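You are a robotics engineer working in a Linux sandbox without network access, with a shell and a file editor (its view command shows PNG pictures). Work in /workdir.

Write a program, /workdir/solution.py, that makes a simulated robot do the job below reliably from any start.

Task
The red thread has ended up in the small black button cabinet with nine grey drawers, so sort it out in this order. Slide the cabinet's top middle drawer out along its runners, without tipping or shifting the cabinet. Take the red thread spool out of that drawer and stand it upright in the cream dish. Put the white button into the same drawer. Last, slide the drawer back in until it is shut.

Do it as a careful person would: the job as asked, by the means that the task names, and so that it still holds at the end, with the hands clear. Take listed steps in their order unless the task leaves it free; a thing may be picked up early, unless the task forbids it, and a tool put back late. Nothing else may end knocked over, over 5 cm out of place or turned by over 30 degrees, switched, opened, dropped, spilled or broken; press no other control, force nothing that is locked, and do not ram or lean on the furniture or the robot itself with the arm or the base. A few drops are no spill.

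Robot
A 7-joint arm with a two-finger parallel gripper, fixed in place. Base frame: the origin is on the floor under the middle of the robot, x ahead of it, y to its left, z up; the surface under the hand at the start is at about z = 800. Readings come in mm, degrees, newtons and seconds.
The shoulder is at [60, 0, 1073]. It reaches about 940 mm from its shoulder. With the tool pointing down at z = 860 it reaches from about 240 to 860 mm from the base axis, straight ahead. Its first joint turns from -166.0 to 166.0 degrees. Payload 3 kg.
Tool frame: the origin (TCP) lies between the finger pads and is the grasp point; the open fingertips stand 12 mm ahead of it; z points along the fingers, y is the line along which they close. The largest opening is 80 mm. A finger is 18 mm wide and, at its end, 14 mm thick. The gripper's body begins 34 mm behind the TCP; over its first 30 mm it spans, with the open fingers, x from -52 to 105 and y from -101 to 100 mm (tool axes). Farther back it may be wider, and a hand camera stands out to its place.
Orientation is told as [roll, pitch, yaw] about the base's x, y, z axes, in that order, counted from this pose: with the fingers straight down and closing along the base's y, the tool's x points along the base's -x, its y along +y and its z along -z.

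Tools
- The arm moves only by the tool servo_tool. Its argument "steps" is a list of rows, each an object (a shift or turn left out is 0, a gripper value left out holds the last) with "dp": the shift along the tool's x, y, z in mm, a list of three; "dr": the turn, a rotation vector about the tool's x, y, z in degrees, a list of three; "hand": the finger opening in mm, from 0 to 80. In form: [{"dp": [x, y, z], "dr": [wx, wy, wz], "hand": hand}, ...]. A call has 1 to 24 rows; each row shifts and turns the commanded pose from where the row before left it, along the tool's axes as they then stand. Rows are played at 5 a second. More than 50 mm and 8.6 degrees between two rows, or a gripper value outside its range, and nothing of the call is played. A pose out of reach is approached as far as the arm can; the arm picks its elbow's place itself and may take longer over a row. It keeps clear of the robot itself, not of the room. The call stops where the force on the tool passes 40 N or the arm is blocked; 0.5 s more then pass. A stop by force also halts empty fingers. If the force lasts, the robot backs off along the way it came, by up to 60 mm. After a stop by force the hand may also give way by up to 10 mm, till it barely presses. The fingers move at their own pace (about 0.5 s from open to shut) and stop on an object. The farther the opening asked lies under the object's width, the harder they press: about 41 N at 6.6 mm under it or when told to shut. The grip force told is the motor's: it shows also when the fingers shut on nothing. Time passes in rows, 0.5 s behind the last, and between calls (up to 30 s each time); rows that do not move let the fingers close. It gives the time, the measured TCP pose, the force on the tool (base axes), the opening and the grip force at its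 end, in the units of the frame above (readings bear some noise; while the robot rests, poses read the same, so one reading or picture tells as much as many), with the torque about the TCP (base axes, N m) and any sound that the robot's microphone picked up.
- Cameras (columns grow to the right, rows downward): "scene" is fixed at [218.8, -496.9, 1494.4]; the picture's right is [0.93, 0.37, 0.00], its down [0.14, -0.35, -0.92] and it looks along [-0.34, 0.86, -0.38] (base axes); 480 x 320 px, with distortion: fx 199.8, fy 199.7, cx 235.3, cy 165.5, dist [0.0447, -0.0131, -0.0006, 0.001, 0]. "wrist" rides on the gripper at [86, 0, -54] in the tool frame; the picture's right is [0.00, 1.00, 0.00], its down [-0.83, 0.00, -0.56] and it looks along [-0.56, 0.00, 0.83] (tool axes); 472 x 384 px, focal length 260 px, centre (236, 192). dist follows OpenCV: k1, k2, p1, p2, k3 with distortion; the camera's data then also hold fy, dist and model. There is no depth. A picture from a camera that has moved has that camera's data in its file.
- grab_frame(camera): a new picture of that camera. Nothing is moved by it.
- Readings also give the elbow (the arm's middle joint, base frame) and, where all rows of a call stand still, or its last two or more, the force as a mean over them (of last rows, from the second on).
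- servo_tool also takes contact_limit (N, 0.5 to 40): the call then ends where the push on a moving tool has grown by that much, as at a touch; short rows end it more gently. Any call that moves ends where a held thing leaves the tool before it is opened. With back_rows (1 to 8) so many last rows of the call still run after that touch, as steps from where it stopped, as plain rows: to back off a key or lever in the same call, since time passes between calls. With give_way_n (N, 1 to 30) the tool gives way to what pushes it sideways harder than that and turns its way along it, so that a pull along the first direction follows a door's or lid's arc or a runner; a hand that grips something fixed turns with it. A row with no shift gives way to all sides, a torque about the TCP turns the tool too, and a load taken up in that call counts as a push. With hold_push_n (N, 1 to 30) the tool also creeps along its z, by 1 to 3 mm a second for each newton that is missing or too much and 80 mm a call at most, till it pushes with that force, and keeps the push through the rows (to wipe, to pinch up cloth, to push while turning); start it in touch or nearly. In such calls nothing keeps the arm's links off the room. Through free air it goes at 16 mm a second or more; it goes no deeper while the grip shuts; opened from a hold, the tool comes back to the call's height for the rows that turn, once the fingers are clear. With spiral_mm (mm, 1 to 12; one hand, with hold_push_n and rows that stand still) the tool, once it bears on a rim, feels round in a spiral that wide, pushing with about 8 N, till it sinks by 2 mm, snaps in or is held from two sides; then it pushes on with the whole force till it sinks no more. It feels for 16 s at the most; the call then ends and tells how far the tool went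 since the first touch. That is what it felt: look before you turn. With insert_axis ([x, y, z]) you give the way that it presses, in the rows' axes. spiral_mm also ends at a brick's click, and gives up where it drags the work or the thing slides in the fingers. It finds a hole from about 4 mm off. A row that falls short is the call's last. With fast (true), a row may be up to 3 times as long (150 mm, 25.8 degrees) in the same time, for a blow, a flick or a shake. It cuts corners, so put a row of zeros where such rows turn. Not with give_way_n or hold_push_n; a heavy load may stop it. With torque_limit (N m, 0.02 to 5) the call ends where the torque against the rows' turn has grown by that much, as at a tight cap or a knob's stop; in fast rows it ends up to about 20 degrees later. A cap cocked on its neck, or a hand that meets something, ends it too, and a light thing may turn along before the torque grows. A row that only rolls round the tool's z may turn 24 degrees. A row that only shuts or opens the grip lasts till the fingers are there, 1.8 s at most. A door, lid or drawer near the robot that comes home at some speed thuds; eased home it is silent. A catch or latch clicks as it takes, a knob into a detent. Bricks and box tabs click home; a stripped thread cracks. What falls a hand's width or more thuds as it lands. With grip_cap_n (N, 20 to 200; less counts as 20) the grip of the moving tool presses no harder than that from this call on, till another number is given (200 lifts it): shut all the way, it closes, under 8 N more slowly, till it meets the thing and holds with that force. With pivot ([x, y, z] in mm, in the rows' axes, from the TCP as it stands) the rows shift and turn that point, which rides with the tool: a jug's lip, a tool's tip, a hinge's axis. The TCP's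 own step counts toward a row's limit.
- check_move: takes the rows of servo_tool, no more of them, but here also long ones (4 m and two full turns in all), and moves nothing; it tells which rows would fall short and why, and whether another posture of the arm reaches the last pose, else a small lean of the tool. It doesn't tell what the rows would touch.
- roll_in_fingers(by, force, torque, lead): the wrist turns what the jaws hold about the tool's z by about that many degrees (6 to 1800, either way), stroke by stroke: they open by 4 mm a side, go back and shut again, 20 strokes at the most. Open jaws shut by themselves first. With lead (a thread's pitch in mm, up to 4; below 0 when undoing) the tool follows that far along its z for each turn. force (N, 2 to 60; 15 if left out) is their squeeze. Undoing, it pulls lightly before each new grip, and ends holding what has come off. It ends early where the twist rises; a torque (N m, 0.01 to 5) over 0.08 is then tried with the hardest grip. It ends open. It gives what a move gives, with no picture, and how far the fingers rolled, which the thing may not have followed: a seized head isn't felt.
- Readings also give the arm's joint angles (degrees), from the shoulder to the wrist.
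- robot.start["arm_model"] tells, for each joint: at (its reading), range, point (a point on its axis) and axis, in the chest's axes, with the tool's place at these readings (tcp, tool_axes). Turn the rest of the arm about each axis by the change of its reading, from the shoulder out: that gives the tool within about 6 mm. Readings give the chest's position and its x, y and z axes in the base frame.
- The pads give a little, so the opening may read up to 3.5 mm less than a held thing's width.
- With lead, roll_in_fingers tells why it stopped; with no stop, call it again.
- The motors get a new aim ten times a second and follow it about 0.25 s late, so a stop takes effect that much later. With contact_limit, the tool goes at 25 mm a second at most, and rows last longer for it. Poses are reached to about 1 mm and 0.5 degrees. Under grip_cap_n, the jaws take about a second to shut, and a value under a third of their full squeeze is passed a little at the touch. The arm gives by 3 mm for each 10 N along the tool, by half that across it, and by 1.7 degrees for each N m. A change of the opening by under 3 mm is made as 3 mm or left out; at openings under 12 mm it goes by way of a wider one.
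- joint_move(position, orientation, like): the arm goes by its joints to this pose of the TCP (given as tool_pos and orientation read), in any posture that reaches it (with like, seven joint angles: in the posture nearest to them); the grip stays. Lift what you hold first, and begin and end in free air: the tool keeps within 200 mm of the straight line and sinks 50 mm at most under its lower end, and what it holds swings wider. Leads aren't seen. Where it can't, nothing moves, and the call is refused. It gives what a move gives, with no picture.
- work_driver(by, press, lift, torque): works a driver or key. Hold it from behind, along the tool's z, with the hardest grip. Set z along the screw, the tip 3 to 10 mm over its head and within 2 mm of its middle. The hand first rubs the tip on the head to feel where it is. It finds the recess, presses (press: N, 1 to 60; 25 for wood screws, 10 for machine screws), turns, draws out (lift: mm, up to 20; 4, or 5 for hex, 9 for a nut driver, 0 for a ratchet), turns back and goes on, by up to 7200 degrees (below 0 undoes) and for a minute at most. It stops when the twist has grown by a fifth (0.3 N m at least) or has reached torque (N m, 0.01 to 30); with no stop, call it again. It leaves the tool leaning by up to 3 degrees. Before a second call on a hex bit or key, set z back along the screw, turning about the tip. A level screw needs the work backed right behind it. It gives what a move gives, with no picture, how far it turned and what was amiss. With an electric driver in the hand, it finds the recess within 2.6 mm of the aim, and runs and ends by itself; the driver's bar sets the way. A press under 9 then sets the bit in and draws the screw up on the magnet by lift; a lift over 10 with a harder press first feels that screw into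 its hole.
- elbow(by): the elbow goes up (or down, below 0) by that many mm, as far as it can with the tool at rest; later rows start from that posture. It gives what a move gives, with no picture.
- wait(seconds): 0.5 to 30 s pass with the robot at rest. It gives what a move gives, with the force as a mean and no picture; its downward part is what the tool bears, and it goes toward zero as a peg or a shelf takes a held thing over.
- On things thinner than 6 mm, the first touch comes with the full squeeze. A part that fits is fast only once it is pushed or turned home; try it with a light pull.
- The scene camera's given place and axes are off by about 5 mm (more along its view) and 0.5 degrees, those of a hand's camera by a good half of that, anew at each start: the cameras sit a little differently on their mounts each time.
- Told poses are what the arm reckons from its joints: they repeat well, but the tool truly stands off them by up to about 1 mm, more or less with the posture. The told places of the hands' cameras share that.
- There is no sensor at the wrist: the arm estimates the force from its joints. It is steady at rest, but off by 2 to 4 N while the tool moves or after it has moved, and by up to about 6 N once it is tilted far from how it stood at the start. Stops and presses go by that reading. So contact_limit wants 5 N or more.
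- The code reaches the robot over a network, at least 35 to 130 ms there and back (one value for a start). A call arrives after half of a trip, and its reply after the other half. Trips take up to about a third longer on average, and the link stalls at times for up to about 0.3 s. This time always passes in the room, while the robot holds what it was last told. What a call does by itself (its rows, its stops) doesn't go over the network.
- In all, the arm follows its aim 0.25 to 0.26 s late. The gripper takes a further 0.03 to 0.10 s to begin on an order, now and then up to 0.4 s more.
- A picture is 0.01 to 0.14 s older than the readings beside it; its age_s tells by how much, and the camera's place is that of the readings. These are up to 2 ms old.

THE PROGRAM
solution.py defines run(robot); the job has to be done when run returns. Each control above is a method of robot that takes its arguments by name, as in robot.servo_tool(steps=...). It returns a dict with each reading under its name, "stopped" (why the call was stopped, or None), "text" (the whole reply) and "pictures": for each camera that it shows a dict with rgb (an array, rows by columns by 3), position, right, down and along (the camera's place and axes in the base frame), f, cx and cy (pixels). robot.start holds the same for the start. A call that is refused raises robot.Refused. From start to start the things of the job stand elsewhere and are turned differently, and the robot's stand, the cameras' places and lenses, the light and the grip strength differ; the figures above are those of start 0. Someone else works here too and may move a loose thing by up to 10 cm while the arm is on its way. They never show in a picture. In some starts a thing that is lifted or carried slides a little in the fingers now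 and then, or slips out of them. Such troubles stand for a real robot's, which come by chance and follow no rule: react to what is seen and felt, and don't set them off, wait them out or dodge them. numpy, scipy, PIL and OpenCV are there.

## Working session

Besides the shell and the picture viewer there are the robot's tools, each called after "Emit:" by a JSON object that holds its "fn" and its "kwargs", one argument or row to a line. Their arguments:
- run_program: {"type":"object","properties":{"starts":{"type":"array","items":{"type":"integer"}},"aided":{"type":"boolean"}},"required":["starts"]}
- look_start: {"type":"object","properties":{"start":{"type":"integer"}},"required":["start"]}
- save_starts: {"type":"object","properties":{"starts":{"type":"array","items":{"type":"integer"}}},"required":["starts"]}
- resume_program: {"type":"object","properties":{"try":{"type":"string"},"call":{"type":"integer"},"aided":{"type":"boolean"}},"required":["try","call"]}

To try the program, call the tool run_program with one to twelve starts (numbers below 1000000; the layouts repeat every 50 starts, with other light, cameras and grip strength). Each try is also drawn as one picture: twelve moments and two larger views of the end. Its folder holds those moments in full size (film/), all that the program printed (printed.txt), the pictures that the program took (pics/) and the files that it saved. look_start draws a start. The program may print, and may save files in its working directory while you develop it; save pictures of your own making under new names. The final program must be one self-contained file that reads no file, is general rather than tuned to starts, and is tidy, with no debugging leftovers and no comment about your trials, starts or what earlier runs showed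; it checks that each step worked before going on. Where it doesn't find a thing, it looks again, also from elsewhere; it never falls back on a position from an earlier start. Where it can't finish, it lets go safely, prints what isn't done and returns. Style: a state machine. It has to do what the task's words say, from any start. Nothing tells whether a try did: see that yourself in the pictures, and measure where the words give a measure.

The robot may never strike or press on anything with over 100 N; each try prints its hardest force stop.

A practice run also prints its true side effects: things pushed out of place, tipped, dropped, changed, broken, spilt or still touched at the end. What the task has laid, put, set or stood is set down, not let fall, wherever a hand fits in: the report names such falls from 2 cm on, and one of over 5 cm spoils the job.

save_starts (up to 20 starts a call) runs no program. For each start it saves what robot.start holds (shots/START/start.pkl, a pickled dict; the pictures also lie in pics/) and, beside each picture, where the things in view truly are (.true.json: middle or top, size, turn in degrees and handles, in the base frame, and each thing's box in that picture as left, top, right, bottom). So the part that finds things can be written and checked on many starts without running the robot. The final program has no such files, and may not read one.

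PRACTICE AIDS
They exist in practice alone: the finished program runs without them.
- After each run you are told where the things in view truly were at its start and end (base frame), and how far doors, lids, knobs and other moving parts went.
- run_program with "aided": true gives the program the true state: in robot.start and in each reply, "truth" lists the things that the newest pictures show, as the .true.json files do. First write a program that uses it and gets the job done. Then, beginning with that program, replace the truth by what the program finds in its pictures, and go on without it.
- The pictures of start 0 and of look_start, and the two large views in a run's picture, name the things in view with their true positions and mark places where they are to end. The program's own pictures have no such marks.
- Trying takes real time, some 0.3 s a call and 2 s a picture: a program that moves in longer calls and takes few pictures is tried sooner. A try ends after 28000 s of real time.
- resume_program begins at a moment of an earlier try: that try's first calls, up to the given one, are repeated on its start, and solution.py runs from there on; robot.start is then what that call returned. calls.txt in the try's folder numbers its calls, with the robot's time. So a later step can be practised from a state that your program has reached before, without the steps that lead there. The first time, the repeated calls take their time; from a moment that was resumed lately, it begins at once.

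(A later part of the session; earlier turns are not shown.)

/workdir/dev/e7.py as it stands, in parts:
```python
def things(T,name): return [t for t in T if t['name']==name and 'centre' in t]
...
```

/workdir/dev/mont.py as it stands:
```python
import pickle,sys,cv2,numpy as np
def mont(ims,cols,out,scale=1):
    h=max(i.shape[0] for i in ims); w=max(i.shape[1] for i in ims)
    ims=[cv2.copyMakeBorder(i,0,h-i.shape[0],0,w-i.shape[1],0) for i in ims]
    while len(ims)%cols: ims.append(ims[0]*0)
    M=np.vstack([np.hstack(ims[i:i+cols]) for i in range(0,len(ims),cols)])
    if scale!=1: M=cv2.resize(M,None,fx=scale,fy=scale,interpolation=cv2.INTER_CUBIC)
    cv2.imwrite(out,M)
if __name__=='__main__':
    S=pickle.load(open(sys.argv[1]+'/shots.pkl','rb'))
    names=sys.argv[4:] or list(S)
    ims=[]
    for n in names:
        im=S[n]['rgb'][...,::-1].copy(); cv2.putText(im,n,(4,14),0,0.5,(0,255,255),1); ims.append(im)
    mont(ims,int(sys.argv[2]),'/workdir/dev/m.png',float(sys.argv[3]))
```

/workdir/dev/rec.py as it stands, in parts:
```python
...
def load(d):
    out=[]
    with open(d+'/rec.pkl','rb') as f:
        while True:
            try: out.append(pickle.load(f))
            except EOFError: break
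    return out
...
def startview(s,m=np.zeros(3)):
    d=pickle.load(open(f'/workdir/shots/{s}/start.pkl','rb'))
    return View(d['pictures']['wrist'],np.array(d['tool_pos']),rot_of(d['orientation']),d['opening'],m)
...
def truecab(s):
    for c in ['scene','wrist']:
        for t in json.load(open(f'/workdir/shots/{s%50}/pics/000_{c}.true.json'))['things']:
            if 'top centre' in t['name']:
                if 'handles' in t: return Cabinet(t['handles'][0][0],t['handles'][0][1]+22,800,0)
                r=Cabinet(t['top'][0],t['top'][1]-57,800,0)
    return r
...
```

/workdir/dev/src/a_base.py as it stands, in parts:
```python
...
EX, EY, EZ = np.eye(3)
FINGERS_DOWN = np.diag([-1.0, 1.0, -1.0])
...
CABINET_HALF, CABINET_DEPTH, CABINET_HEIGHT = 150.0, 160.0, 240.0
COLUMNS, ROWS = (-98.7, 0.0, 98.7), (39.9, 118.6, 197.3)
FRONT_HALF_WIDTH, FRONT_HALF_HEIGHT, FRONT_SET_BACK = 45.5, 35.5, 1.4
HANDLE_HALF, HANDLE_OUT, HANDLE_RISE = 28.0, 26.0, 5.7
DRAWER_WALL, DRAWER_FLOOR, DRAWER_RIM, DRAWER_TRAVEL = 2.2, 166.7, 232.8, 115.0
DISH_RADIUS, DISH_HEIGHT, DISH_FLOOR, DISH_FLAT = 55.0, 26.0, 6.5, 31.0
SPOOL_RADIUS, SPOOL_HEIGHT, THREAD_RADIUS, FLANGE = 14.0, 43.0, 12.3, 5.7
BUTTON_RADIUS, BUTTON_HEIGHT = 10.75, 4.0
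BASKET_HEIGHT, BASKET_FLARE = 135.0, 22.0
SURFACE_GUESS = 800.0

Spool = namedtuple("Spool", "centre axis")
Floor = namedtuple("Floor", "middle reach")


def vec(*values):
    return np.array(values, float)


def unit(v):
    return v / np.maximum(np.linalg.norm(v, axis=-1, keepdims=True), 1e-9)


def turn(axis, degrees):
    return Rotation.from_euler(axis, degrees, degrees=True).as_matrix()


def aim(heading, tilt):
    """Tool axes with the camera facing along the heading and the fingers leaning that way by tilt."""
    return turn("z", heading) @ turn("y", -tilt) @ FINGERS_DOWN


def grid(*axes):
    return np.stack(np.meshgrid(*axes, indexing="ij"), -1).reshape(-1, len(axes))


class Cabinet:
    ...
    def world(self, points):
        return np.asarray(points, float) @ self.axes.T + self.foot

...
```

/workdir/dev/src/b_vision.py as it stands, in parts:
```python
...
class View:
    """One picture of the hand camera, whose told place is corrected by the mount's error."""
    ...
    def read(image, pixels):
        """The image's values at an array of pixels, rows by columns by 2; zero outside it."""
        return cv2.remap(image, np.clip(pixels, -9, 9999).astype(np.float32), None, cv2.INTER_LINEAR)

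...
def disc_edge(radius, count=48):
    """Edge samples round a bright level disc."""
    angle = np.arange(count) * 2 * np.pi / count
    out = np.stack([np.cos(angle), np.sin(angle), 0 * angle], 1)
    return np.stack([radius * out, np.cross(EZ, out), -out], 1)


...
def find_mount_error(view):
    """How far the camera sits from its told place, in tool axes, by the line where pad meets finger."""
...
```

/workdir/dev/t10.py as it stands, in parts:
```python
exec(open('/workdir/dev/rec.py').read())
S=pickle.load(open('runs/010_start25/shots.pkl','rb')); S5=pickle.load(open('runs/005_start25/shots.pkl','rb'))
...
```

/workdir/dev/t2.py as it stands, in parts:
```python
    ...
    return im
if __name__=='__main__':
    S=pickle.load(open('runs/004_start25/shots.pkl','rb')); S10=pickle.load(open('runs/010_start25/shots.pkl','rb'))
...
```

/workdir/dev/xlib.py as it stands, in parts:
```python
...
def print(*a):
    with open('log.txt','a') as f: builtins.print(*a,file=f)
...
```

View /workdir/start0/pics/000_scene.png

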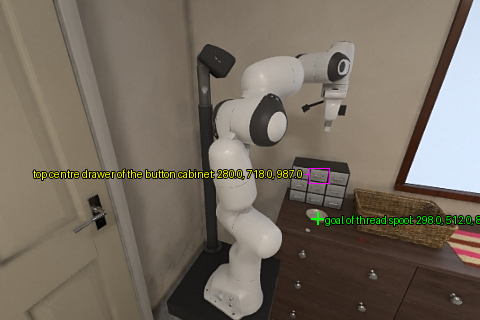

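```bash
cd /workdir; cat dev/list.py; python3 dev/list.py; ls runs/011_start1 runs/010_start25; cat dev/geo.py | head -80
```

```text
import pickle, json, glob, numpy as np
for s in range(50):
    try: d=pickle.load(open(f'shots/{s}/start.pkl','rb'))
    except: continue
    T={}
    for c in ['scene','wrist']:
        for t in json.load(open(f'shots/{s}/pics/000_{c}.true.json'))['things']: T[t['name']]=t
    o=f"{s:2d} tool {d['tool_pos']}"
    for n,t in T.items():
        if 'top centre drawer' in n and 'handles' in t: o+=f" | D h{t['handles']} ax{t['axis'][:2]}"
        elif 'drawer' in n and 'handles' in t: pass
        elif 'dish' in n: o+=f" | dish {t['top']}"
        elif n=='button': o+=f" | b {t['centre']} {t['size']}"
        else: o+=f" | {t}"
    print(o.replace('.0,',',').replace('.0]',']'))
 0 tool [265.4, 403.4, 1328.2] | D h[[280, 623, 1003]] ax[0, -1] | dish [298, 512, 806] | b [261, 392, 802] [22, 21, 4]
 1 tool [69.4, 539.4, 1318.3] | D h[[330, 623, 1003]] ax[0, -1] | dish [382, 525, 806] | b [264, 604, 802] [22, 21, 4]
 2 tool [459.2, 234, 1314.5] | D h[[280, 623, 1003]] ax[0, -1] | dish [315, 533, 806]
 3 tool [133.1, 539.2, 1314.9] | D h[[280, 623, 1003]] ax[0, -1] | dish [276, 419, 806] | b [184, 482, 802] [22, 21, 4]
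 4 tool [-150.1, 461.2, 1222.3] | D h[[230, 573, 1003]] ax[0, -1] | dish [307, 475, 806] | b [130, 325, 802] [22, 21, 4]
 5 tool [421.9, 264, 1290.3] | D h[[230, 673, 1003]] ax[0, -1] | dish [287, 609, 806]
 6 tool [103.2, 479.1, 1322.7] | D h[[280, 623, 1003]] ax[0, -1] | dish [320, 510, 806] | b [160, 549, 802] [22, 21, 4]
 7 tool [485.9, 253.5, 1265.3] | D h[[280, 623, 1003]] ax[0, -1] | dish [369, 550, 806]
 8 tool [242.9, 450.4, 1315.9] | D h[[330, 623, 1003]] ax[0, -1] | dish [325, 549, 806] | b [267, 396, 802] [22, 21, 4]
 9 tool [-128.4, 468, 1221.8] | D h[[280, 623, 1003]] ax[0, -1] | dish [284, 535, 806] | b [196, 478, 802] [22, 21, 4]
10 tool [-180.7, 520, 1222.5] | D h[[230, 623, 1003]] ax[0, -1] | dish [322, 475, 806] | b [199, 488, 802] [22, 21, 4]
11 tool [-15.8, 457.5, 1270.9] | D h[[280, 573, 1003]] ax[0, -1] | dish [200, 472, 806] | b [159, 562, 802] [22, 21, 4]
12 tool [217.2, 380.6, 1280.7] | D h[[330, 673, 1003]] ax[0, -1] | dish [438, 463, 806] | b [279, 499, 802] [22, 21, 4]
13 tool [468.3, 267.3, 1285.9] | D h[[280, 673, 1003]] ax[0, -1] | dish [188, 613, 806] | b [233, 441, 802] [22, 21, 4]
14 tool [462.2, 207.7, 1310.4] | D h[[230, 623, 1003]] ax[0, -1] | dish [310, 483, 806]
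15 tool [295.8, 281.4, 1291.8] | D h[[230, 573, 1003]] ax[0, -1] | dish [239, 434, 806] | b [302, 339, 802] [22, 21, 4]
16 tool [-55.8, 382.8, 1268.9] | D h[[280, 623, 1003]] ax[0, -1] | dish [350, 538, 806] | b [301, 381, 802] [22, 21, 4]
17 tool [216, 472.7, 1338.1] | {'name': 'top centre drawer of the button cabinet', 'top': [230, 752, 965], 'size': [104, 80], 'yaw': -90.0} | dish [215, 600, 806]
18 tool [417.8, 246.6, 1245.9] | D h[[230, 623, 1003]] ax[0, -1] | dish [206, 526, 806]
19 tool [-123, 471.5, 1222.3] | D h[[330, 673, 1003]] ax[0, -1] | dish [307, 554, 806] | b [368, 461, 802] [22, 21, 4]
20 tool [270.3, 310.1, 1314.4] | {'name': 'top centre drawer of the button cabinet', 'top': [330, 752, 965], 'size': [104, 80], 'yaw': -90.0} | dish [392, 548, 806] | b [342, 641, 802] [22, 21, 4]
21 tool [438.1, 258.3, 1347.7] | D h[[330, 623, 1003]] ax[0, -1] | dish [401, 442, 806]
22 tool [245.9, 364.9, 1332.5] | D h[[330, 623, 1003]] ax[0, -1] | dish [377, 470, 806] | b [318, 615, 802] [22, 21, 4]
23 tool [237, 474.6, 1264.5] | D h[[280, 573, 1003]] ax[0, -1] | dish [375, 422, 806] | b [256, 339, 802] [22, 21, 4] | {'name': 'button cabinet', 'centre': [280, 675, 920], 'size': [160, 300, 240], 'yaw': -90, 'tilt': 0, 'foot_top_z': [800, 1040], 'box': [289, 0, 472, 240]}
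24 tool [315.3, 419.4, 1259.1] | D h[[230, 623, 1003]] ax[0, -1] | dish [322, 547, 806]
25 tool [105.6, 473.6, 1336.5] | D h[[330, 573, 1003]] ax[0, -1] | dish [294, 454, 806] | b [238, 356, 802] [22, 21, 4]
26 tool [240.3, 478.5, 1262.2] | D h[[330, 673, 1003]] ax[0, -1] | {'name': 'thread spool', 'centre': [330, 745, 988], 'size': [28, 28, 43], 'yaw': -90, 'tilt': 0, 'foot_top_z': [967, 1010], 'box': [415, 148, 424, 168]} | dish [431, 564, 806] | b [397, 450, 802] [22, 21, 4]
27 tool [-87.3, 552.9, 1295.1] | D h[[230, 673, 1003]] ax[0, -1] | dish [227, 467, 806] | b [187, 667, 802] [22, 21, 4]
28 tool [-113.1, 471.8, 1222.2] | D h[[230, 673, 1003]] ax[0, -1] | dish [203, 526, 806] | b [234, 642, 802] [22, 21, 4]
29 tool [18.3, 397.3, 1283.7] | D h[[280, 623, 1003]] ax[0, -1] | dish [278, 534, 806] | b [379, 456, 802] [22, 21, 4]
30 tool [334.6, 437.5, 1329.4] | D h[[230, 623, 1003]] ax[0, -1] | dish [237, 434, 806]
31 tool [241.4, 285.5, 1283.8] | D h[[230, 623, 1003]] ax[0, -1] | dish [213, 427, 806] | b [274, 564, 802] [22, 21, 4]
32 tool [-79.1, 478.3, 1222.5] | D h[[330, 573, 1003]] ax[0, -1] | dish [360, 453, 806] | b [282, 470, 802] [22, 21, 4]
33 tool [153.6, 420.9, 1275.3] | D h[[230, 673, 1003]] ax[0, -1] | {'name': 'thread spool', 'centre': [230, 745, 988], 'size': [28, 28, 43], 'yaw': -90, 'tilt': 0, 'foot_top_z': [967, 1010], 'box': [450, 140, 461, 159]} | dish [302, 501, 806] | b [192, 553, 802] [22, 21, 4]
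34 tool [203.3, 418.9, 1318.1] | D h[[230, 573, 1003]] ax[0, -1] | dish [263, 493, 806] | b [140, 463, 802] [22, 21, 4]
35 tool [50, 471.3, 1243.1] | D h[[230, 573, 1003]] ax[0, -1] | dish [271, 369, 806] | b [213, 500, 802] [22, 21, 4] | {'name': 'button cabinet', 'centre': [230, 675, 920], 'size': [160, 300, 240], 'yaw': -90, 'tilt': 0, 'foot_top_z': [800, 1040], 'box': [288, 92, 472, 307]}
36 tool [34.5, 474.2, 1320.1] | D h[[280, 623, 1003]] ax[0, -1] | dish [274, 494, 806] | b [264, 588, 802] [22, 21, 4]
37 tool [415.2, 156.1, 1257.5] | D h[[330, 623, 1003]] ax[0, -1] | dish [407, 486, 806]
38 tool [121.6, 428.5, 1250.2] | D h[[280, 673, 1003]] ax[0, -1] | dish [341, 532, 806] | b [149, 512, 802] [22, 21, 4]
39 tool [189.2, 437.9, 1330.6] | D h[[280, 573, 1003]] ax[0, -1] | dish [330, 431, 806] | b [347, 540, 802] [22, 21, 4]
40 tool [136.4, 443.4, 1244.5] | D h[[230, 623, 1003]] ax[0, -1] | dish [281, 468, 806] | b [169, 384, 802] [22, 21, 4] | {'name': 'button cabinet', 'centre': [230, 725, 920], 'size': [160, 300, 240], 'yaw': -90, 'tilt': 0, 'foot_top_z': [800, 1040], 'box': [324, 33, 472, 270]}
41 tool [48.6, 514.4, 1244.1] | D h[[280, 673, 1003]] ax[0, -1] | dish [247, 532, 806] | b [311, 634, 802] [22, 21, 4]
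42 tool [391.7, 184, 1272.3] | D h[[280, 623, 1003]] ax[0, -1] | dish [339, 464, 806] | b [341, 589, 802] [22, 21, 4]
43 tool [199, 360.6, 1303.2] | D h[[330, 573, 1003]] ax[0, -1] | dish [403, 497, 806] | b [441, 365, 802] [22, 21, 4]
44 tool [-55, 487.4, 1222.1] | D h[[330, 573, 1003]] ax[0, -1] | dish [405, 426, 806] | b [282, 548, 802] [22, 21, 4]
45 tool [349.9, 268.3, 1276.8] | D h[[330, 623, 1003]] ax[0, -1] | dish [250, 462, 806] | b [413, 586, 802] [22, 21, 4]
46 tool [118.7, 419.8, 1280.4] | D h[[230, 573, 1003]] ax[0, -1] | dish [184, 367, 806] | b [211, 462, 802] [22, 21, 4]
47 tool [367.1, 235.3, 1323.7] | D h[[230, 623, 1003]] ax[0, -1] | dish [260, 468, 806]
48 tool [117.7, 380.4, 1277.3] | D h[[230, 673, 1003]] ax[0, -1] | dish [324, 524, 806] | b [109, 642, 802] [22, 21, 4]
49 tool [168.2, 404.3, 1296.7] | D h[[280, 673, 1003]] ax[0, -1] | dish [222, 516, 806] | b [256, 655, 802] [22, 21, 4]
runs/010_start25:
calls.txt
film
film.png
log.txt
pics
printed.txt
shots.pkl
solution.py

runs/011_start1:
calls.txt
film
film.png
log.txt
pics
printed.txt
rec.pkl
solution.py
import numpy as np, cv2, pickle
def project(c,P):
    P=np.asarray(P,float); d=P-c['position']
    z=d@c['along']; x=(d@c['right'])/z; y=(d@c['down'])/z
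    if c.get('dist') is not None:
        k1,k2,p1,p2,k3=c['dist']; r2=x*x+y*y; g=1+k1*r2+k2*r2*r2+k3*r2**3
        x,y=x*g+2*p1*x*y+p2*(r2+2*x*x), y*g+p1*(r2+2*y*y)+2*p2*x*y
    return np.stack([c['f']*x+c['cx'],c.get('fy',c['f'])*y+c['cy']],-1)
def rect(c,o,u,v,ur,vr,s,grid=20,off=0.5):
    a=np.arange(ur[0],ur[1],1/s); b=np.arange(vr[0],vr[1],1/s)
    P=np.asarray(o,float)+a[None,:,None]*np.asarray(u,float)+b[:,None,None]*np.asarray(v,float)
    q=(project(c,P)-off).astype(np.float32)
    im=cv2.remap(np.ascontiguousarray(c['rgb'][...,::-1]),q[...,0],q[...,1],cv2.INTER_CUBIC)
    if grid:
        ov=im.copy()
        for g in range(int(np.ceil(ur[0]/grid))*grid,ur[1],grid):
            X=int((g-ur[0])*s); cv2.line(ov,(X,0),(X,im.shape[0]),(0,255,255),1); cv2.putText(im,str(g),(X+1,10),0,0.35,(0,255,0),1);cv2.putText(ov,str(g),(X+1,10),0,0.35,(0,255,0),1)
        for g in range(int(np.ceil(vr[0]/grid))*grid,vr[1],grid):
            Y=int((g-vr[0])*s); cv2.line(ov,(0,Y),(im.shape[1],Y),(0,255,255),1); cv2.putText(im,str(g),(0,Y-1),0,0.35,(0,255,0),1);cv2.putText(ov,str(g),(0,Y-1),0,0.35,(0,255,0),1)
        im=cv2.addWeighted(im,0.7,ov,0.3,0)
    return im
```

```bash
cd /workdir; python3 - <<'E'
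import pickle
d=pickle.load(open('shots/4/start.pkl','rb'))
print(d.keys()); print(d['arm_model']); print(d['chest position'],d['chest axes'])
E
grep -rh -i "check_move\|fall short\|out of reach" runs/*/log.txt runs/*/printed.txt | cut -c1-400 | head; grep -l check_move dev/*.py; cat dev/e7.py | head -70; cat dev/xlib.py | head -70
```

```text
dict_keys(['stopped', 'text', 't', 'tool_pos', 'orientation', 'contact_force', 'torque', 'opening', 'grasp_force', 'joint angles', 'elbow', 'chest position', 'chest axes', 'pictures', 'arm_model'])
{'at': [86.75, -10.91, 25.0, 107.36, 4.66, 82.6, 110.67], 'range': [[-164.0, 164.0], [-99.0, 99.0], [-164.0, 164.0], [6.0, 174.0], [-164.0, 164.0], [-33.0, 179.0], [-209.0, 119.0]], 'point': [[60.0, 0.0, 0.0], [60.0, 0.0, 0.0], [56.6, -59.7, 310.3], [26.0, 15.6, 324.4], [-118.9, 379.3, 356.3], [-118.9, 379.3, 356.3], [-150.1, 461.5, 249.3]], 'axis': [[0.0, 0.0, 1.0], [-0.9984, 0.0568, 0.0], [-0.0107, -0.1889, 0.9819], [-0.9284, -0.3628, -0.08], [-0.3513, 0.9273, -0.1294], [-0.9352, -0.3542, 0.0006], [-0.0004, -0.0007, -1.0]], 'slides': [False, False, False, False, False, False, False], 'tcp': [-150.2, 461.4, 149.3], 'tool_axes': [[-1.0, -0.0012, 0.0004], [-0.0012, 1.0, -0.0007], [-0.0004, -0.0007, -1.0]]}
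[0.0, -0.0, 1073.1] [[1.0, 0.0, 0.0], [0.0, 1.0, 0.0], [0.0, 0.0, 1.0]]
def things(T,name): return [t for t in T if t['name']==name and 'centre' in t]
def run(robot):
    x=X(robot)
    R=aim(90,35)
    x.move([280,440,1200],aim(90,10)); T=tr(x,'a')
    h0=np.array(T['top centre drawer of the button cabinet']['handles'][0]); X0,Yf=h0[0],h0[1]+22
    h=h0+[0,8,0]
    x.move(h-60*R[:,2],R,hand=68); x.move(h,R,step=15); x.hand(0)
    z0=x.mp[2]-h[2]
    x.move(h+[0,0,z0-4],R,tag='press')
    x.move(h+[0,-44,z0-4],R,step=9,tag='pull'); tr(x,'p')
    x.hand(68); x.move(x.p-70*R[:,2],R)
    V=aim(0,0)
    x.move([X0,Yf-70,1100],aim(45,10)); x.move([X0,Yf-20,1070],V,hand=0); tr(x,'s0')
    x.move([X0,Yf-20,1034],V,contact_limit=6,tag='insert'); tr(x,'s1')
    x.move([X0,Yf-15,1034],V,tag='brace'); tr(x,'s2')
    w=np.linspace(0,78,21)
    rows=[{'dp':(V.T@np.array([0,-(w[1]-w[0])/2,0])).tolist(),'hand':float(w[i])} for i in range(20)]+[{'hand':78}]
    x.take(robot.servo_tool(steps=rows)); x.p=x.p+[0,-39,0]; x.log('spread'); tr(x,'s3')
    x.hand(70); x.move(x.p+[0,0,50],V); 
    x.move([X0,Yf-50,1110],aim(90,0),hand=44); rep=x.shot('o'); T=tr(x,'o')
    sp=np.array(things(rep['truth'],'thread spool')[0]['centre']); print(sp)
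    for tilt in (0,15,25):
        R=aim(90,tilt)
        x.move([sp[0],sp[1],1030],R); x.shot('pre%d'%tilt)
        x.move([sp[0],sp[1],990],R,step=3,contact_limit=5,tag='touch %d'%tilt); tr(x,'t%d'%tilt)
        x.move([sp[0],sp[1],1030],R)
    R=aim(90,0)
    x.move([sp[0],sp[1],1030],R); x.move([sp[0],sp[1],1003],R,step=10); x.hand(0); x.shot('g')
    x.move([sp[0],sp[1],1085],R,step=20,tag='lift'); x.shot('g1')
    spot=np.array([X0+70,Yf-230,0])
    x.move(spot+[0,0,1060],R); x.move(spot+[0,0,850],R); x.move(spot+[0,0,825],R,step=3,contact_limit=5,tag='set'); x.shot('g2')
    x.hand(44); x.move(spot+[0,0,890],R); rep=x.shot('g3'); print(things(rep['truth'],'thread spool'))
    sp=np.array(things(rep['truth'],'thread spool')[0]['centre']); sp[2]=840
    R=aim(90,40)
    x.move(sp-50*R[:,2],R); x.shot('r0'); x.move(sp,R,step=10,contact_limit=6); x.shot('r1'); x.hand(0); x.shot('r2')
    x.move(sp+[0,0,45],R); dish=np.array([t for t in robot.start['truth'] if 'dish' in t['name'] and 'top' in t][0]['top'])
    x.move([dish[0],dish[1]-45,885],R); rep=x.shot('d0'); print([t for t in rep['truth'] if 'dish' in t['name']])
    dish=np.array([t for t in rep['truth'] if 'dish' in t['name'] and 'top' in t][0]['top'])
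    x.move([dish[0],dish[1]-10,862],R); x.shot('d1');x.move([dish[0],dish[1]-10,838],R,step=3,contact_limit=5,tag='set'); x.shot('d2')
    x.hand(44); x.move(x.p-60*R[:,2],R); rep=x.shot('d3'); print(things(rep['truth'],'thread spool'))
    x.move([X0,Yf-230,950],aim(90,0)); 
    b=np.array([238,356,802.]); R=aim(90,0)
    x.move([b[0],b[1],880],R,hand=36); rep=x.shot('b0'); print(things(rep['truth'],'button'))
    b=min((np.array(t['centre']) for t in things(rep['truth'],'button')),key=lambda c:np.linalg.norm(c-b))
    x.move([b[0],b[1],822],R);x.move([b[0],b[1],805],R,step=2,contact_limit=5,tag='table'); x.shot('b1')
    x.move(x.p+[0,0,1],R,tag='up'); x.hand(0); x.shot('b2')
    x.move([b[0],b[1],1070],R); x.shot('b3')
    x.move([X0,Yf-70,1070],R); x.move([X0,Yf-70,1010],R);x.move([X0,Yf-70,990],R,step=3,contact_limit=5,tag='touch'); x.shot('b4')
    x.hand(36); rep=x.shot('b5'); print(things(rep['truth'],'button'))
    x.move([X0,Yf-50,1110],R); x.shot('b6')
    away(x)
import numpy as np, cv2, pickle, time
from scipy.spatial.transform import Rotation as Rot
import builtins
def print(*a):
    with open('log.txt','a') as f: builtins.print(*a,file=f)
R0=np.diag([-1.,1.,-1.])
def rot_of(o): return Rot.from_euler('xyz',o,degrees=True).as_matrix()@R0
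def ori_of(R): return Rot.from_matrix(R@R0).as_euler('xyz',degrees=True).tolist()
def aim(head,tilt):
    """camera side opposite to heading; tilt>0: fingers lean toward heading"""
    return Rot.from_euler('z',head,degrees=True).as_matrix()@Rot.from_euler('y',-tilt,degrees=True).as_matrix()@R0
class X:
    def __init__(s,robot):
        s.r=robot; s.take(robot.start); s.shots={}; s.p=s.mp.copy(); s.R=s.mR.copy()
    def take(s,rep):
        s.rep=rep
        if 'tool_pos' in rep:
            s.mp=np.array(rep['tool_pos'],float); s.mR=rot_of(rep['orientation'])
        return rep
    def log(s,tag):
        r=s.rep
        print(tag,'t',r.get('t'),r.get('tool_pos'),'err',(s.mp-s.p).round(1),np.degrees(Rot.from_matrix(s.mR@s.R.T).as_rotvec()).round(1),'F',r.get('contact_force'),'op',r.get('opening'),r.get('stopped') or '')
    def rows(s,p,R,hand=None,step=40,rs=7.5,n=None):
        p=np.array(p,float); rv=Rot.from_matrix(s.R.T@R).as_rotvec()
        n=n or int(max(1,np.ceil(np.linalg.norm(p-s.p)/step),np.ceil(np.degrees(np.linalg.norm(rv))/rs)))
        out=[]
        for i in range(n):
            Ri=s.R@Rot.from_rotvec(rv*i/n).as_matrix()
            row={'dp':(Ri.T@(p-s.p)/n).tolist(),'dr':np.degrees(rv/n).tolist()}
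            if hand is not None: row['hand']=hand
            out.append(row)
        return out
    def move(s,p,R=None,hand=None,step=40,rs=7.5,n=None,tag='mv',**kw):
        R=s.R if R is None else R
        rows=s.rows(p,R,hand,step,rs,n)
        for i in range(0,len(rows),24):
            s.take(s.r.servo_tool(steps=rows[i:i+24],**kw))
            if s.rep['stopped']: break
        if s.rep['stopped']: s.p,s.R=s.mp.copy(),s.mR.copy()
        else: s.p,s.R=np.array(p,float),R
        s.log(tag); return s.rep
    def hand(s,w,**kw):
        s.take(s.r.servo_tool(steps=[{'hand':w}],**kw)); s.log('hand')
    def shot(s,name,cam='wrist'):
        rep=s.r.grab_frame(camera=cam)
        s.shots[name]=dict(rep['pictures'][cam],tool_pos=s.mp.copy(),R=s.mR.copy(),opening=s.rep['opening'],truth=rep.get('truth'))
        pickle.dump(s.shots,open('shots.pkl','wb'))
        return rep

def tr(x,name):
    rep=x.shot(name); T={t['name']+('' if 'centre' in t else '#'):t for t in rep['truth']}
    d=T.get('top centre drawer of the button cabinet',{}); c=T.get('button cabinet',{}) ; m=T.get('middle centre drawer of the button cabinet',{})
    print('   TRUTH now',d.get('now'),d.get('handles'),'cab',c.get('centre'),c.get('yaw'),c.get('tilt'))
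    return T

def away(x):
    x.move([x.p[0],min(x.p[1],420),1250],aim(90,20),hand=80); x.move([250,400,1400],aim(110,60))
```

```bash
cd /workdir; cat > dev/src/d_arm.py <<'E'
# ---------------------------------------------------------------- the arm

def twist(start, end):
    return Rotation.from_matrix(start.T @ end).as_rotvec(degrees=True)


def between(start, end, step, swing):
    """Poses from start (left out) to end, at most step mm and swing degrees apart."""
    shift, spin = end.point - start.point, twist(start.tool, end.tool)
    count = int(np.ceil(max(np.linalg.norm(shift) / step, np.linalg.norm(spin) / swing, 1e-6)))
    return [Pose(start.point + share * shift, start.tool @ Rotation.from_rotvec(share * spin, degrees=True).as_matrix())
            for share in np.arange(1, count + 1) / count]


class Linkage:
    """The arm's joints, to foresee the postures that a move leads through."""

    def __init__(self, start):
        model, chest, axes = start["arm_model"], vec(*start["chest position"]), np.array(start["chest axes"])
        self.at, self.range = vec(*model["at"]), np.array(model["range"]) + (7, -7)
        self.points, self.axes = chest + model["point"] @ axes, unit(model["axis"] @ axes)
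        self.pose = Pose(chest + model["tcp"] @ axes, (model["tool_axes"] @ axes).T)

    def frames(self, joints):
        """A point and the axis of each joint, and the tool's pose."""
        spin, shift, points, axes = np.eye(3), np.zeros(3), [], []
        turns = Rotation.from_rotvec(self.axes * (joints - self.at)[:, None], degrees=True).as_matrix()
        for point, axis, joint in zip(self.points, self.axes, turns):
            points.append(spin @ point + shift)
            axes.append(spin @ axis)
            spin, shift = spin @ joint, shift + spin @ (point - joint @ point)
        return np.array(points), np.array(axes), Pose(spin @ self.pose.point + shift, spin @ self.pose.tool)

    def step(self, joints, goal):
        """The nearest joints that give a pose close by, or None where the arm would not get there."""
        for _ in range(4):
            points, axes, pose = self.frames(joints)
            miss = np.concatenate([(goal.point - pose.point) / 300, np.radians(pose.tool @ twist(pose.tool, goal.tool))])
            if np.linalg.norm(miss) < 0.003:
                return joints if np.all((joints > self.range[:, 0]) & (joints < self.range[:, 1])) else None
            rates = np.hstack([np.cross(axes, pose.point - points) / 300, axes])
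            joints = joints + np.degrees(rates @ np.linalg.solve(rates.T @ rates + 1e-3 * np.eye(6), miss))
        return None

    def forearm(self, joints):
        """Balls that cover the forearm and the wrist joints: their middles and radii."""
        points, axes, _ = self.frames(joints)
        aside, back, radii = vec((0, 0, 52), (45, 0, 56), (82, 0, 56), (90, 60, 38), (90, 120, 38), (0, 220, 62), (0, 300, 62)).T
        return points[5] + np.outer(aside, axes[5]) - np.outer(back, axes[4]), radii


class Arm:
    """Keeps the commanded pose and the newest readings, and turns poses into rows."""

    def __init__(self, robot):
        self.robot, self.linkage = robot, Linkage(robot.start)
        self.mount_errors = []
        self.note(robot.start)
        self.pose = self.actual
        self.view_of(robot.start, calibrate=True)

    def note(self, reply):
        self.actual = Pose(vec(*reply["tool_pos"]), turn("xyz", reply["orientation"]) @ FINGERS_DOWN)
        self.joints, self.opening = vec(*reply["joint angles"]), reply["opening"]

    def play(self, poses, openings, **limits):
        """Plays one row for each pose. False if the robot stopped or fell short on the way."""
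        for first in range(0, len(poses), 24):
            rows = []
            for pose, opening in list(zip(poses, openings))[first:first + 24]:
                rows.append({"dp": ((pose.point - self.pose.point) @ self.pose.tool).tolist(),
                             "dr": twist(self.pose.tool, pose.tool).tolist()})
                if opening is not None:
                    rows[-1]["hand"] = float(opening)
                self.pose = pose
            reply = self.robot.servo_tool(steps=rows, **limits)
            self.note(reply)
            if reply["stopped"] or "out of reach" in reply["text"]:
                self.pose = self.actual
                return False
        return True

    def go(self, point, tool=None, opening=None, step=45.0, **limits):
        poses = between(self.pose, Pose(point, self.pose.tool if tool is None else tool), step, 8.0)
        return self.play(poses, [opening] * len(poses), **limits)

    def shift(self, by, **options):
        return self.go(self.pose.point + by, **options)

    def feel(self, point, step=10.0):
        """Moves slowly to the point. False if something is touched first."""
        return self.go(point, step=step, contact_limit=TOUCH)

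    def grip(self, opening):
        self.play([self.pose], [opening])
        return self.opening

    def swing(self, pose):
        """Goes through free air to the pose, in the plain posture with the elbow up."""
        angles = Rotation.from_matrix(pose.tool @ FINGERS_DOWN).as_euler("xyz", degrees=True)
        azimuth = bearing(pose.point - self.linkage.points[0])
        like = [azimuth, -25, 0, 120, 0, 90, (azimuth - angles[2] + 225) % 360 - 225]
        self.note(self.robot.joint_move(position=pose.point.tolist(), orientation=angles.tolist(), like=like))
        self.pose = self.actual

    def view_of(self, reply, calibrate=False):
        picture = reply["pictures"]["wrist"]
        if calibrate:
            error = find_mount_error(View(picture, *self.actual, self.opening, np.zeros(3)))
            self.mount_errors += [] if error is None else [error]
        return View(picture, *self.actual, self.opening, np.median(self.mount_errors or [np.zeros(3)], 0))

    def look(self):
        return self.view_of(self.robot.grab_frame(camera="wrist"), self.opening > 60 and len(self.mount_errors) < 7)


E
cat > dev/src/e_plan.py <<'E'
# ---------------------------------------------------------------- planning

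def skin(low, high, spacing=5.0):
    """Points all over the surface of a box."""
    points = grid(*[np.linspace(a, b, int(np.ceil((b - a) / spacing)) + 1) for a, b in zip(low, high)])
    return points[np.any((points == low) | (points == high), 1)]


HAND = np.vstack([skin((-20, -102, -105), (20, 102, -34)), skin((-30, -102, -160), (30, -30, -45)),
                  skin((-52, -16, -80), (-30, 16, -41)),
                  skin((-23, -13, -23), (0, 13, 0)) @ turn("y", -34).T + (96, 0, -48),
                  skin((0, -6, -6), (68, 6, 6)) @ turn("y", -17).T + (20, 0, -92)])
WRIST, WRIST_RADIUS = np.outer(np.arange(-130, -250, -12), EZ), 46.0
PAD = skin((-9, 0, -5), (9, 14.5, 12))
SHANK = np.vstack([skin((-10, 8, -15), (10, 21.5, -5)), skin((-10.5, 8, -34), (10.5, 26, -15))])
DISH_WALL = np.linspace((DISH_FLAT + 3, DISH_FLOOR), (DISH_RADIUS - 1, DISH_HEIGHT), 8) - (0, DISH_FLOOR)


def spool_outline(spool):
    """Points on the rims of the spool's flanges."""
    side = unit(np.cross(spool.axis, min(np.eye(3), key=lambda axis: abs(axis @ spool.axis))))
    rim = disc_edge(SPOOL_RADIUS, 16)[:, 0] @ np.array([side, np.cross(spool.axis, side), spool.axis])
    return np.vstack([spool.centre + end * SPOOL_HEIGHT / 2 * spool.axis + rim for end in (-1, 1)])


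@dataclass
class Scene:
    """What is known of the things: boxes are in the cabinet's axes, all else is in the base frame."""
    cabinet: Cabinet
    drawer: float = 0.0
    dish: np.ndarray = None
    button: np.ndarray = None
    spool: Spool = None
    spots: np.ndarray = None
    baskets: list = field(default_factory=list)

    def furniture(self):
        """Boxes round the cabinet, the drawer, its handle and the baskets."""
        handle = ROWS[2] + HANDLE_RISE
        return [((-CABINET_HALF, 0, 0), (CABINET_HALF, CABINET_DEPTH, CABINET_HEIGHT)),
                ((-FRONT_HALF_WIDTH, -self.drawer, ROWS[2] - FRONT_HALF_HEIGHT), (FRONT_HALF_WIDTH, 0, DRAWER_RIM)),
                ((-HANDLE_HALF, -self.drawer - HANDLE_OUT, handle - 5), (HANDLE_HALF, -self.drawer, handle + 5)),
                *self.baskets]

    def boxes(self):
        """All that the hand keeps clear of, but for the dish."""
        width = COLUMNS[2] + HANDLE_HALF
        boxes = [((-999, -999, -99), (999, 999, 0)), ((-999, CABINET_DEPTH + 30, 0), (999, 999, 999))]
        boxes += [((-width, -HANDLE_OUT, row + HANDLE_RISE - 5), (width, 0, row + HANDLE_RISE + 5)) for row in ROWS]
        if self.spool is not None:
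            outline = self.cabinet.local(spool_outline(self.spool))
            boxes.append((outline.min(0), outline.max(0)))
        if self.button is not None:
            half = vec(BUTTON_RADIUS, BUTTON_RADIUS, BUTTON_HEIGHT / 2)
            boxes.append((self.cabinet.local(self.button) - half, self.cabinet.local(self.button) + half))
        return np.array(boxes + self.furniture(), np.float32)

    def corners(self, box):
        return self.cabinet.world(grid(*zip(*box)))


class Planner:
    """Finds poses and ways on which the arm, the hand and its load keep clear of the scene."""

    def __init__(self, arm, scene, opening, load=np.zeros((0, 3)), floor=0.0):
        def both(finger):
            return [(finger + opening / 2 * EY) * (1, side, 1) for side in (-1, 1)]

        self.arm, self.scene, self.boxes, self.floor = arm, scene, scene.boxes(), floor
        self.hand, self.tips = np.vstack([HAND] + both(SHANK)), np.vstack([load] + both(PAD))

    def distance(self, points, radii=0.0):
        """The least gap between the scene and balls round these points."""
        local = self.scene.cabinet.local(points).T.astype(np.float32, order="C")
        outside = np.maximum(np.maximum(self.boxes[:, 0, :, None] - local, local - self.boxes[:, 1, :, None]), 0)
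        squares = np.sum(outside ** 2, 1).min(0)
        if self.scene.dish is not None:
            x, y, z = (points - self.scene.dish).T
            squares = np.minimum(squares, np.min((np.hypot(x, y) - DISH_WALL[:, :1]) ** 2 + (z - DISH_WALL[:, 1:]) ** 2, 0))
        return np.min(np.sqrt(squares) - radii)

    def room(self, pose):
        """The hand's gap at a pose. Pads and load are meant to reach the floor, so that gap is left out."""
        hand, tips, wrist = (pose.point + part @ pose.tool.T for part in (self.hand, self.tips, WRIST))
        tips[:, 2] = np.maximum(tips[:, 2], self.floor + ROOMY + 1)
        return min(self.distance(np.vstack([hand, tips])), self.distance(wrist, WRIST_RADIUS))

    def posture(self, way, joints, gap=None):
        """The joints at the end of a way, or None where it can't be followed or leaves less than gap(point)."""
        for start, end in zip(way, way[1:]):
            for pose in between(start, end, 20, 5) if gap else between(start, end, 60, 15):
                joints = self.arm.linkage.step(joints, pose)
                if joints is None or gap and min(self.room(pose), self.distance(*self.arm.linkage.forearm(joints))) < gap(pose.point):
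                    return None
        return joints

    def way_to(self, goal):
        """Poses that lead to the goal and the joints there, or None: low down if it can be, else over all things."""
        start, cabinet = self.arm.pose, self.scene.cabinet
        ends = [(pose.point, self.room(pose) - 1) for pose in (start, goal)]

        def gap(point):
            return min(ROOMY, *(room + 0.1 * np.linalg.norm(point - end) for end, room in ends))

        def drawn_back(pose, by):
            return Pose(pose.point - by * cabinet.axes[:, 1], pose.tool)

        def raised(pose):
            height = max(pose.point[2], cabinet.foot[2] + FREE_HEIGHT)
            return Pose(vec(*pose.point[:2], height), aim(bearing(pose.tool[:, 1]) - 90, 0))

        ways = []
        for first, last in itertools.product(*[(0, 60, 130) if end[2] < cabinet.foot[2] + CABINET_HEIGHT else (0,) for end, _ in ends]):
            leave, arrive = drawn_back(start, first), drawn_back(goal, last)
            for middle in ([], [raised(leave)], [raised(arrive)], [raised(leave), raised(arrive)]):
                ways.append([start] + [leave] * (first > 0) + middle + [arrive] * (last > 0) + [goal])
        ways.sort(key=lambda way: sum(40 + np.linalg.norm(a.point - b.point) for a, b in zip(way, way[1:])))
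        for way in ways:
            joints = self.posture(way, self.arm.joints, gap)
            if joints is not None:
                return way[1:], joints
        return None

    def landing(self, poses, needs=(ROOMY, 6.0, 3.0)):
        """The first of these poses with room round it that can be reached, and the way to its stand-off; or None."""
        rooms = {}
        for need in needs:
            tries = 0
            for index, pose in enumerate(poses):
                if index not in rooms:
                    rooms[index] = self.room(pose)
                    for back in (20, 40, STAND_OFF):
                        rooms[index] = min(rooms[index], self.room(backed(pose, back))) if rooms[index] > 0 else 0
                if rooms[index] < need or tries >= 6:
                    continue
                joints = self.posture([self.arm.pose, pose], self.arm.joints)
                if joints is None or self.distance(*self.arm.linkage.forearm(joints)) < need + 4:
                    continue
                tries += 1
                way, joints = self.way_to(backed(pose, STAND_OFF)) or (None, None)
                if way and self.posture([way[-1], pose], joints, lambda _: need - 1) is not None:
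                    return pose, way
                rooms[index] = 0
        return None


E
python3 - <<'E'
s=open('/workdir/dev/src/a_base.py').read()
s=s.replace('''SURFACE_GUESS = 800.0

''','''SURFACE_GUESS = 800.0

TOUCH = 5.0          # the push that counts as a touch, in N
ROOMY = 12.0         # the gap that the hand likes to keep
STAND_OFF = 60.0     # from this far back along the fingers it closes in on a thing
FREE_HEIGHT = 330.0  # this high over the surface, hand and load clear all things

Pose = namedtuple("Pose", "point tool")
''')
s=s.replace('''def grid(''','''def bearing(v):
    return np.degrees(np.arctan2(v[1], v[0]))


def backed(pose, by):
    return Pose(pose.point - by * pose.tool[:, 2], pose.tool)


def grid(''')
open('/workdir/dev/src/a_base.py','w').write(s)
E
cat > dev/truth50.py <<'E'
import pickle, json, glob, numpy as np
L={}
for s in range(50):
    T={}
    for c in ['scene','wrist']:
        for t in json.load(open(f'/workdir/shots/{s}/pics/000_{c}.true.json'))['things']: T[t['name']]=t
    d=[t for n,t in T.items() if 'dish' in n][0]['top']; b=T.get('button',{}).get('centre')
    L[s]=(d,b)
E
cat > dev/t13.py <<'E'
exec(open('/workdir/dev/rec.py').read()); exec(open('/workdir/dev/truth50.py').read())
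class FakeArm: pass
def fake(s):
    st=pickle.load(open(f'/workdir/shots/{s}/start.pkl','rb'))
    a=FakeArm(); a.linkage=Linkage(st); cab=truecab(s)
    a.pose=Pose(cab.world((0,-185,350)),aim(90,-8))
    az=bearing(a.pose.point-a.linkage.points[0]); q=vec(az,-25,0,120,0,90,az-90)
    for p in between(a.linkage.frames(q)[2],a.pose,20,5): q=a.linkage.step(q,p)
    a.joints=q
    d,b=L[s]
    sc=Scene(cab,110,vec(d[0],d[1],806.5),None if b is None else vec(*b),None,None,[((185,-185,0),(600,100,135))])
    return a,sc
def holds(grips,points,facing):
    """grips: (tilt, point in tool, cost)"""
    out=[]
    for (tilt,g,c),(p,c2),h in itertools.product(grips,points,range(-135,136,15)):
        R=aim(facing+h,tilt); out.append((c+c2+abs(h+10)/6,Pose(p-R@g,R),(h,tilt)))
    out.sort(key=lambda t:t[0]); return [o[1] for o in out],{id(o[1]):o[2] for o in out}
if __name__=='__main__':
  for s in range(50):
    a,sc=fake(s); cab=sc.cabinet; o=f'{s:2d} dish {cab.local(sc.dish)[:2].round()} '
    t0=time.time()
    pts=[(sc.dish+21.5*EZ,0)]+[(sc.dish+21.5*EZ+10*turn('z',k)@EX,8) for k in (-90,-45,-135,0,180)]
    for tilt,g in ((0,vec(0,0,11.5)),(15,None),(25,None),(35,None)):
        R=aim(0,tilt); 
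        if g is None: g=vec(0,0,3.5)-1.5*EZ@R
        poses,nm=holds([(tilt,g,0)],pts,90)
        P=Planner(a,sc,40,spool_outline(Spool(g,EZ@R)),806.5); r=P.landing(poses,(ROOMY,6) if tilt<35 else (ROOMY,6,3))
        if r: o+=f'{nm[id(r[0])]} room {P.room(r[0]):.0f} n{len(r[1])}'; break
    else: o+='NONE'
    o+=f' {time.time()-t0:.1f}s'
    if sc.button is not None:
        o+=f' | b {cab.local(sc.button)[:2].round()}'
        for d in (110,0):
            t0=time.time()
            s2=replace(sc,button=None,drawer=d,spool=Spool(sc.dish+21.5*EZ,EZ) if d else None)
            poses,nm=holds([(t,vec(6.5*np.sign(t),0,10.3),abs(t)) for t in (0,15,24,31,-15,-30)],[(sc.button,0)],90)
            P=Planner(a,s2,34,floor=800); r=P.landing(poses)
            o+=f' d{d}: '+(f'{nm[id(r[0])]} room {P.room(r[0]):.0f} n{len(r[1])}' if r else 'NONE')+f' {time.time()-t0:.1f}s'
    print(o,flush=True)
E
python3 dev/t13.py
```

```text
 0 dish [  18. -133.] (-15, 25) room 9 n2 0.6s | b [ -19. -253.] d110: (-15, 0) room 13 n1 0.0s d0: (-15, 0) room 13 n1 0.0s
 1 dish [  52. -120.] (15, 35) room 6 n2 1.8s | b [-66. -41.] d110: NONE 0.1s d0: (-15, 31) room 3 n1 0.1s
 2 dish [  35. -112.] (-30, 35) room 9 n2 0.5s
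 3 dish [  -4. -226.] (-15, 0) room 14 n1 0.0s | b [ -96. -163.] d110: (-75, 0) room 13 n2 0.1s d0: (-15, 0) room 13 n1 0.0s
 4 dish [  77. -120.] NONE 0.5s | b [-100. -270.] d110: (-15, -15) room 13 n1 0.1s d0: (-15, -15) room 13 n1 0.1s
 5 dish [ 57. -86.] NONE 0.5s
 6 dish [  40. -135.] (0, 15) room 6 n2 0.3s | b [-120.  -96.] d110: (-30, 15) room 13 n2 0.1s d0: (-15, 0) room 13 n1 0.0s
 7 dish [ 89. -95.] NONE 0.3s
 8 dish [ -5. -96.] (-30, 35) room 5 n2 0.7s | b [ -63. -249.] d110: (-15, 0) room 13 n1 0.0s d0: (-15, 0) room 13 n1 0.0s
 9 dish [   4. -110.] NONE 1.5s | b [ -84. -167.] d110: (-15, 0) room 13 n2 0.1s d0: (-15, 0) room 13 n1 0.0s
10 dish [  92. -170.] (60, 0) room 14 n2 0.1s | b [ -31. -157.] d110: (-30, 15) room 13 n2 0.1s d0: (-15, 0) room 13 n1 0.0s
11 dish [ -80. -123.] (-15, 15) room 9 n2 0.3s | b [-121.  -33.] d110: NONE 0.1s d0: NONE 0.1s
12 dish [ 108. -232.] (-15, 0) room 14 n1 0.0s | b [ -51. -196.] d110: (-15, 0) room 13 n2 0.1s d0: (-15, 0) room 13 n1 0.0s
13 dish [-92. -82.] (-45, 15) room 8 n3 0.3s | b [ -47. -254.] d110: (-15, 0) room 13 n1 0.0s d0: (-15, 0) room 13 n1 0.0s
14 dish [  80. -162.] (60, 0) room 12 n2 0.1s
15 dish [   9. -161.] (-15, 15) room 9 n2 0.4s | b [  72. -256.] d110: (-15, 0) room 13 n1 0.0s d0: (-15, 0) room 13 n1 0.0s
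16 dish [  70. -107.] (-30, 35) room 9 n2 0.5s | b [  21. -264.] d110: (-15, 0) room 13 n1 0.0s d0: (-15, 0) room 13 n1 0.0s
17 dish [-15. -95.] (-15, 35) room 9 n2 0.4s
18 dish [ -24. -119.] (0, 25) room 9 n2 0.5s
19 dish [ -23. -141.] (0, 15) room 6 n2 0.3s | b [  38. -234.] d110: (-15, 0) room 13 n1 0.0s d0: (-15, 0) room 13 n1 0.0s
20 dish [  62. -147.] (-15, 15) room 9 n2 0.4s | b [ 12. -54.] d110: NONE 0.1s d0: (-15, 31) room 3 n1 0.1s
21 dish [  71. -203.] (-15, 0) room 14 n1 0.0s
22 dish [  47. -175.] (-15, 0) room 7 n2 0.3s | b [-12. -30.] d110: NONE 0.1s d0: NONE 0.1s
23 dish [  95. -173.] (60, 0) room 13 n2 0.3s | b [ -24. -256.] d110: (-15, 0) room 13 n1 0.0s d0: (-15, 0) room 13 n1 0.0s
24 dish [ 92. -98.] (-30, 35) room 5 n2 0.3s
25 dish [ -36. -141.] (-45, 15) room 7 n2 0.3s | b [ -92. -239.] d110: (-15, 0) room 13 n1 0.0s d0: (-15, 0) room 13 n1 0.0s
26 dish [ 101. -131.] (-30, 35) room 5 n2 0.6s | b [  67. -245.] d110: (-15, 0) room 13 n1 0.0s d0: (-15, 0) room 13 n1 0.0s
27 dish [  -3. -228.] (-15, 0) room 14 n1 0.0s | b [-43. -28.] d110: NONE 0.1s d0: (0, 31) room 4 n1 0.1s
28 dish [ -27. -169.] (-15, 15) room 9 n2 0.4s | b [  4. -53.] d110: NONE 0.1s d0: (-15, 31) room 3 n1 0.1s
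29 dish [  -2. -111.] (0, 25) room 7 n2 0.4s | b [  99. -189.] d110: (75, 0) room 13 n2 0.1s d0: (-30, 0) room 13 n1 0.0s
30 dish [   7. -211.] (-15, 0) room 14 n1 0.0s
31 dish [ -17. -218.] (-15, 0) room 14 n1 0.0s | b [ 44. -81.] d110: NONE 0.1s d0: (15, 15) room 13 n1 0.1s
32 dish [  30. -142.] (0, 15) room 6 n2 0.4s | b [ -48. -125.] d110: NONE 0.1s d0: (60, 15) room 4 n1 0.2s
33 dish [  72. -194.] (45, 0) room 14 n2 0.1s | b [ -38. -142.] d110: (-45, 24) room 13 n2 0.1s d0: (-15, 0) room 13 n1 0.0s
34 dish [  33. -102.] NONE 0.6s | b [ -90. -132.] d110: (-15, 15) room 13 n2 0.1s d0: (-15, 0) room 13 n1 0.0s
35 dish [  41. -226.] (-15, 0) room 14 n1 0.0s | b [-17. -95.] d110: NONE 0.3s d0: (-15, 0) room 13 n1 0.0s
36 dish [  -6. -151.] (-15, 15) room 9 n2 0.4s | b [-16. -57.] d110: NONE 0.1s d0: (0, 24) room 13 n1 0.1s
37 dish [  77. -159.] (0, 0) room 6 n2 0.2s
38 dish [  61. -163.] (0, 0) room 7 n2 0.3s | b [-131. -183.] d110: (-15, 0) room 13 n1 0.0s d0: (-15, 0) room 13 n1 0.0s
39 dish [  50. -164.] (-15, 15) room 9 n2 0.5s | b [ 67. -55.] d110: NONE 0.1s d0: (0, 24) room 12 n1 0.1s
40 dish [  51. -177.] (-15, 0) room 10 n2 0.3s | b [ -61. -261.] d110: (-15, 0) room 13 n1 0.0s d0: (-15, 0) room 13 n1 0.0s
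41 dish [ -33. -163.] (-15, 15) room 9 n2 0.5s | b [ 31. -61.] d110: NONE 0.1s d0: (0, 15) room 9 n1 0.1s
42 dish [  59. -181.] (0, 0) room 9 n2 0.3s | b [ 61. -56.] d110: NONE 0.1s d0: (0, 24) room 13 n1 0.1s
43 dish [ 73. -98.] NONE 0.7s | b [ 111. -230.] d110: (-15, 0) room 13 n1 0.0s d0: (-15, 0) room 13 n1 0.0s
44 dish [  75. -169.] (0, 0) room 8 n2 0.4s | b [-48. -47.] d110: NONE 0.1s d0: (0, 24) room 12 n1 0.1s
45 dish [ -80. -183.] (-15, 0) room 14 n2 0.1s | b [ 83. -59.] d110: NONE 0.1s d0: NONE 0.1s
46 dish [ -46. -228.] (-15, 0) room 14 n1 0.0s | b [ -19. -133.] d110: NONE 0.1s d0: (-15, 0) room 13 n1 0.0s
47 dish [  30. -177.] (-15, 15) room 9 n2 0.4s
48 dish [  94. -171.] (60, 0) room 14 n2 0.1s | b [-121.  -53.] d110: (-30, 24) room 12 n2 0.2s d0: (0, 24) room 13 n1 0.1s
49 dish [ -58. -179.] (-15, 0) room 6 n2 0.3s | b [-24. -40.] d110: NONE 0.1s d0: NONE 0.1s
```

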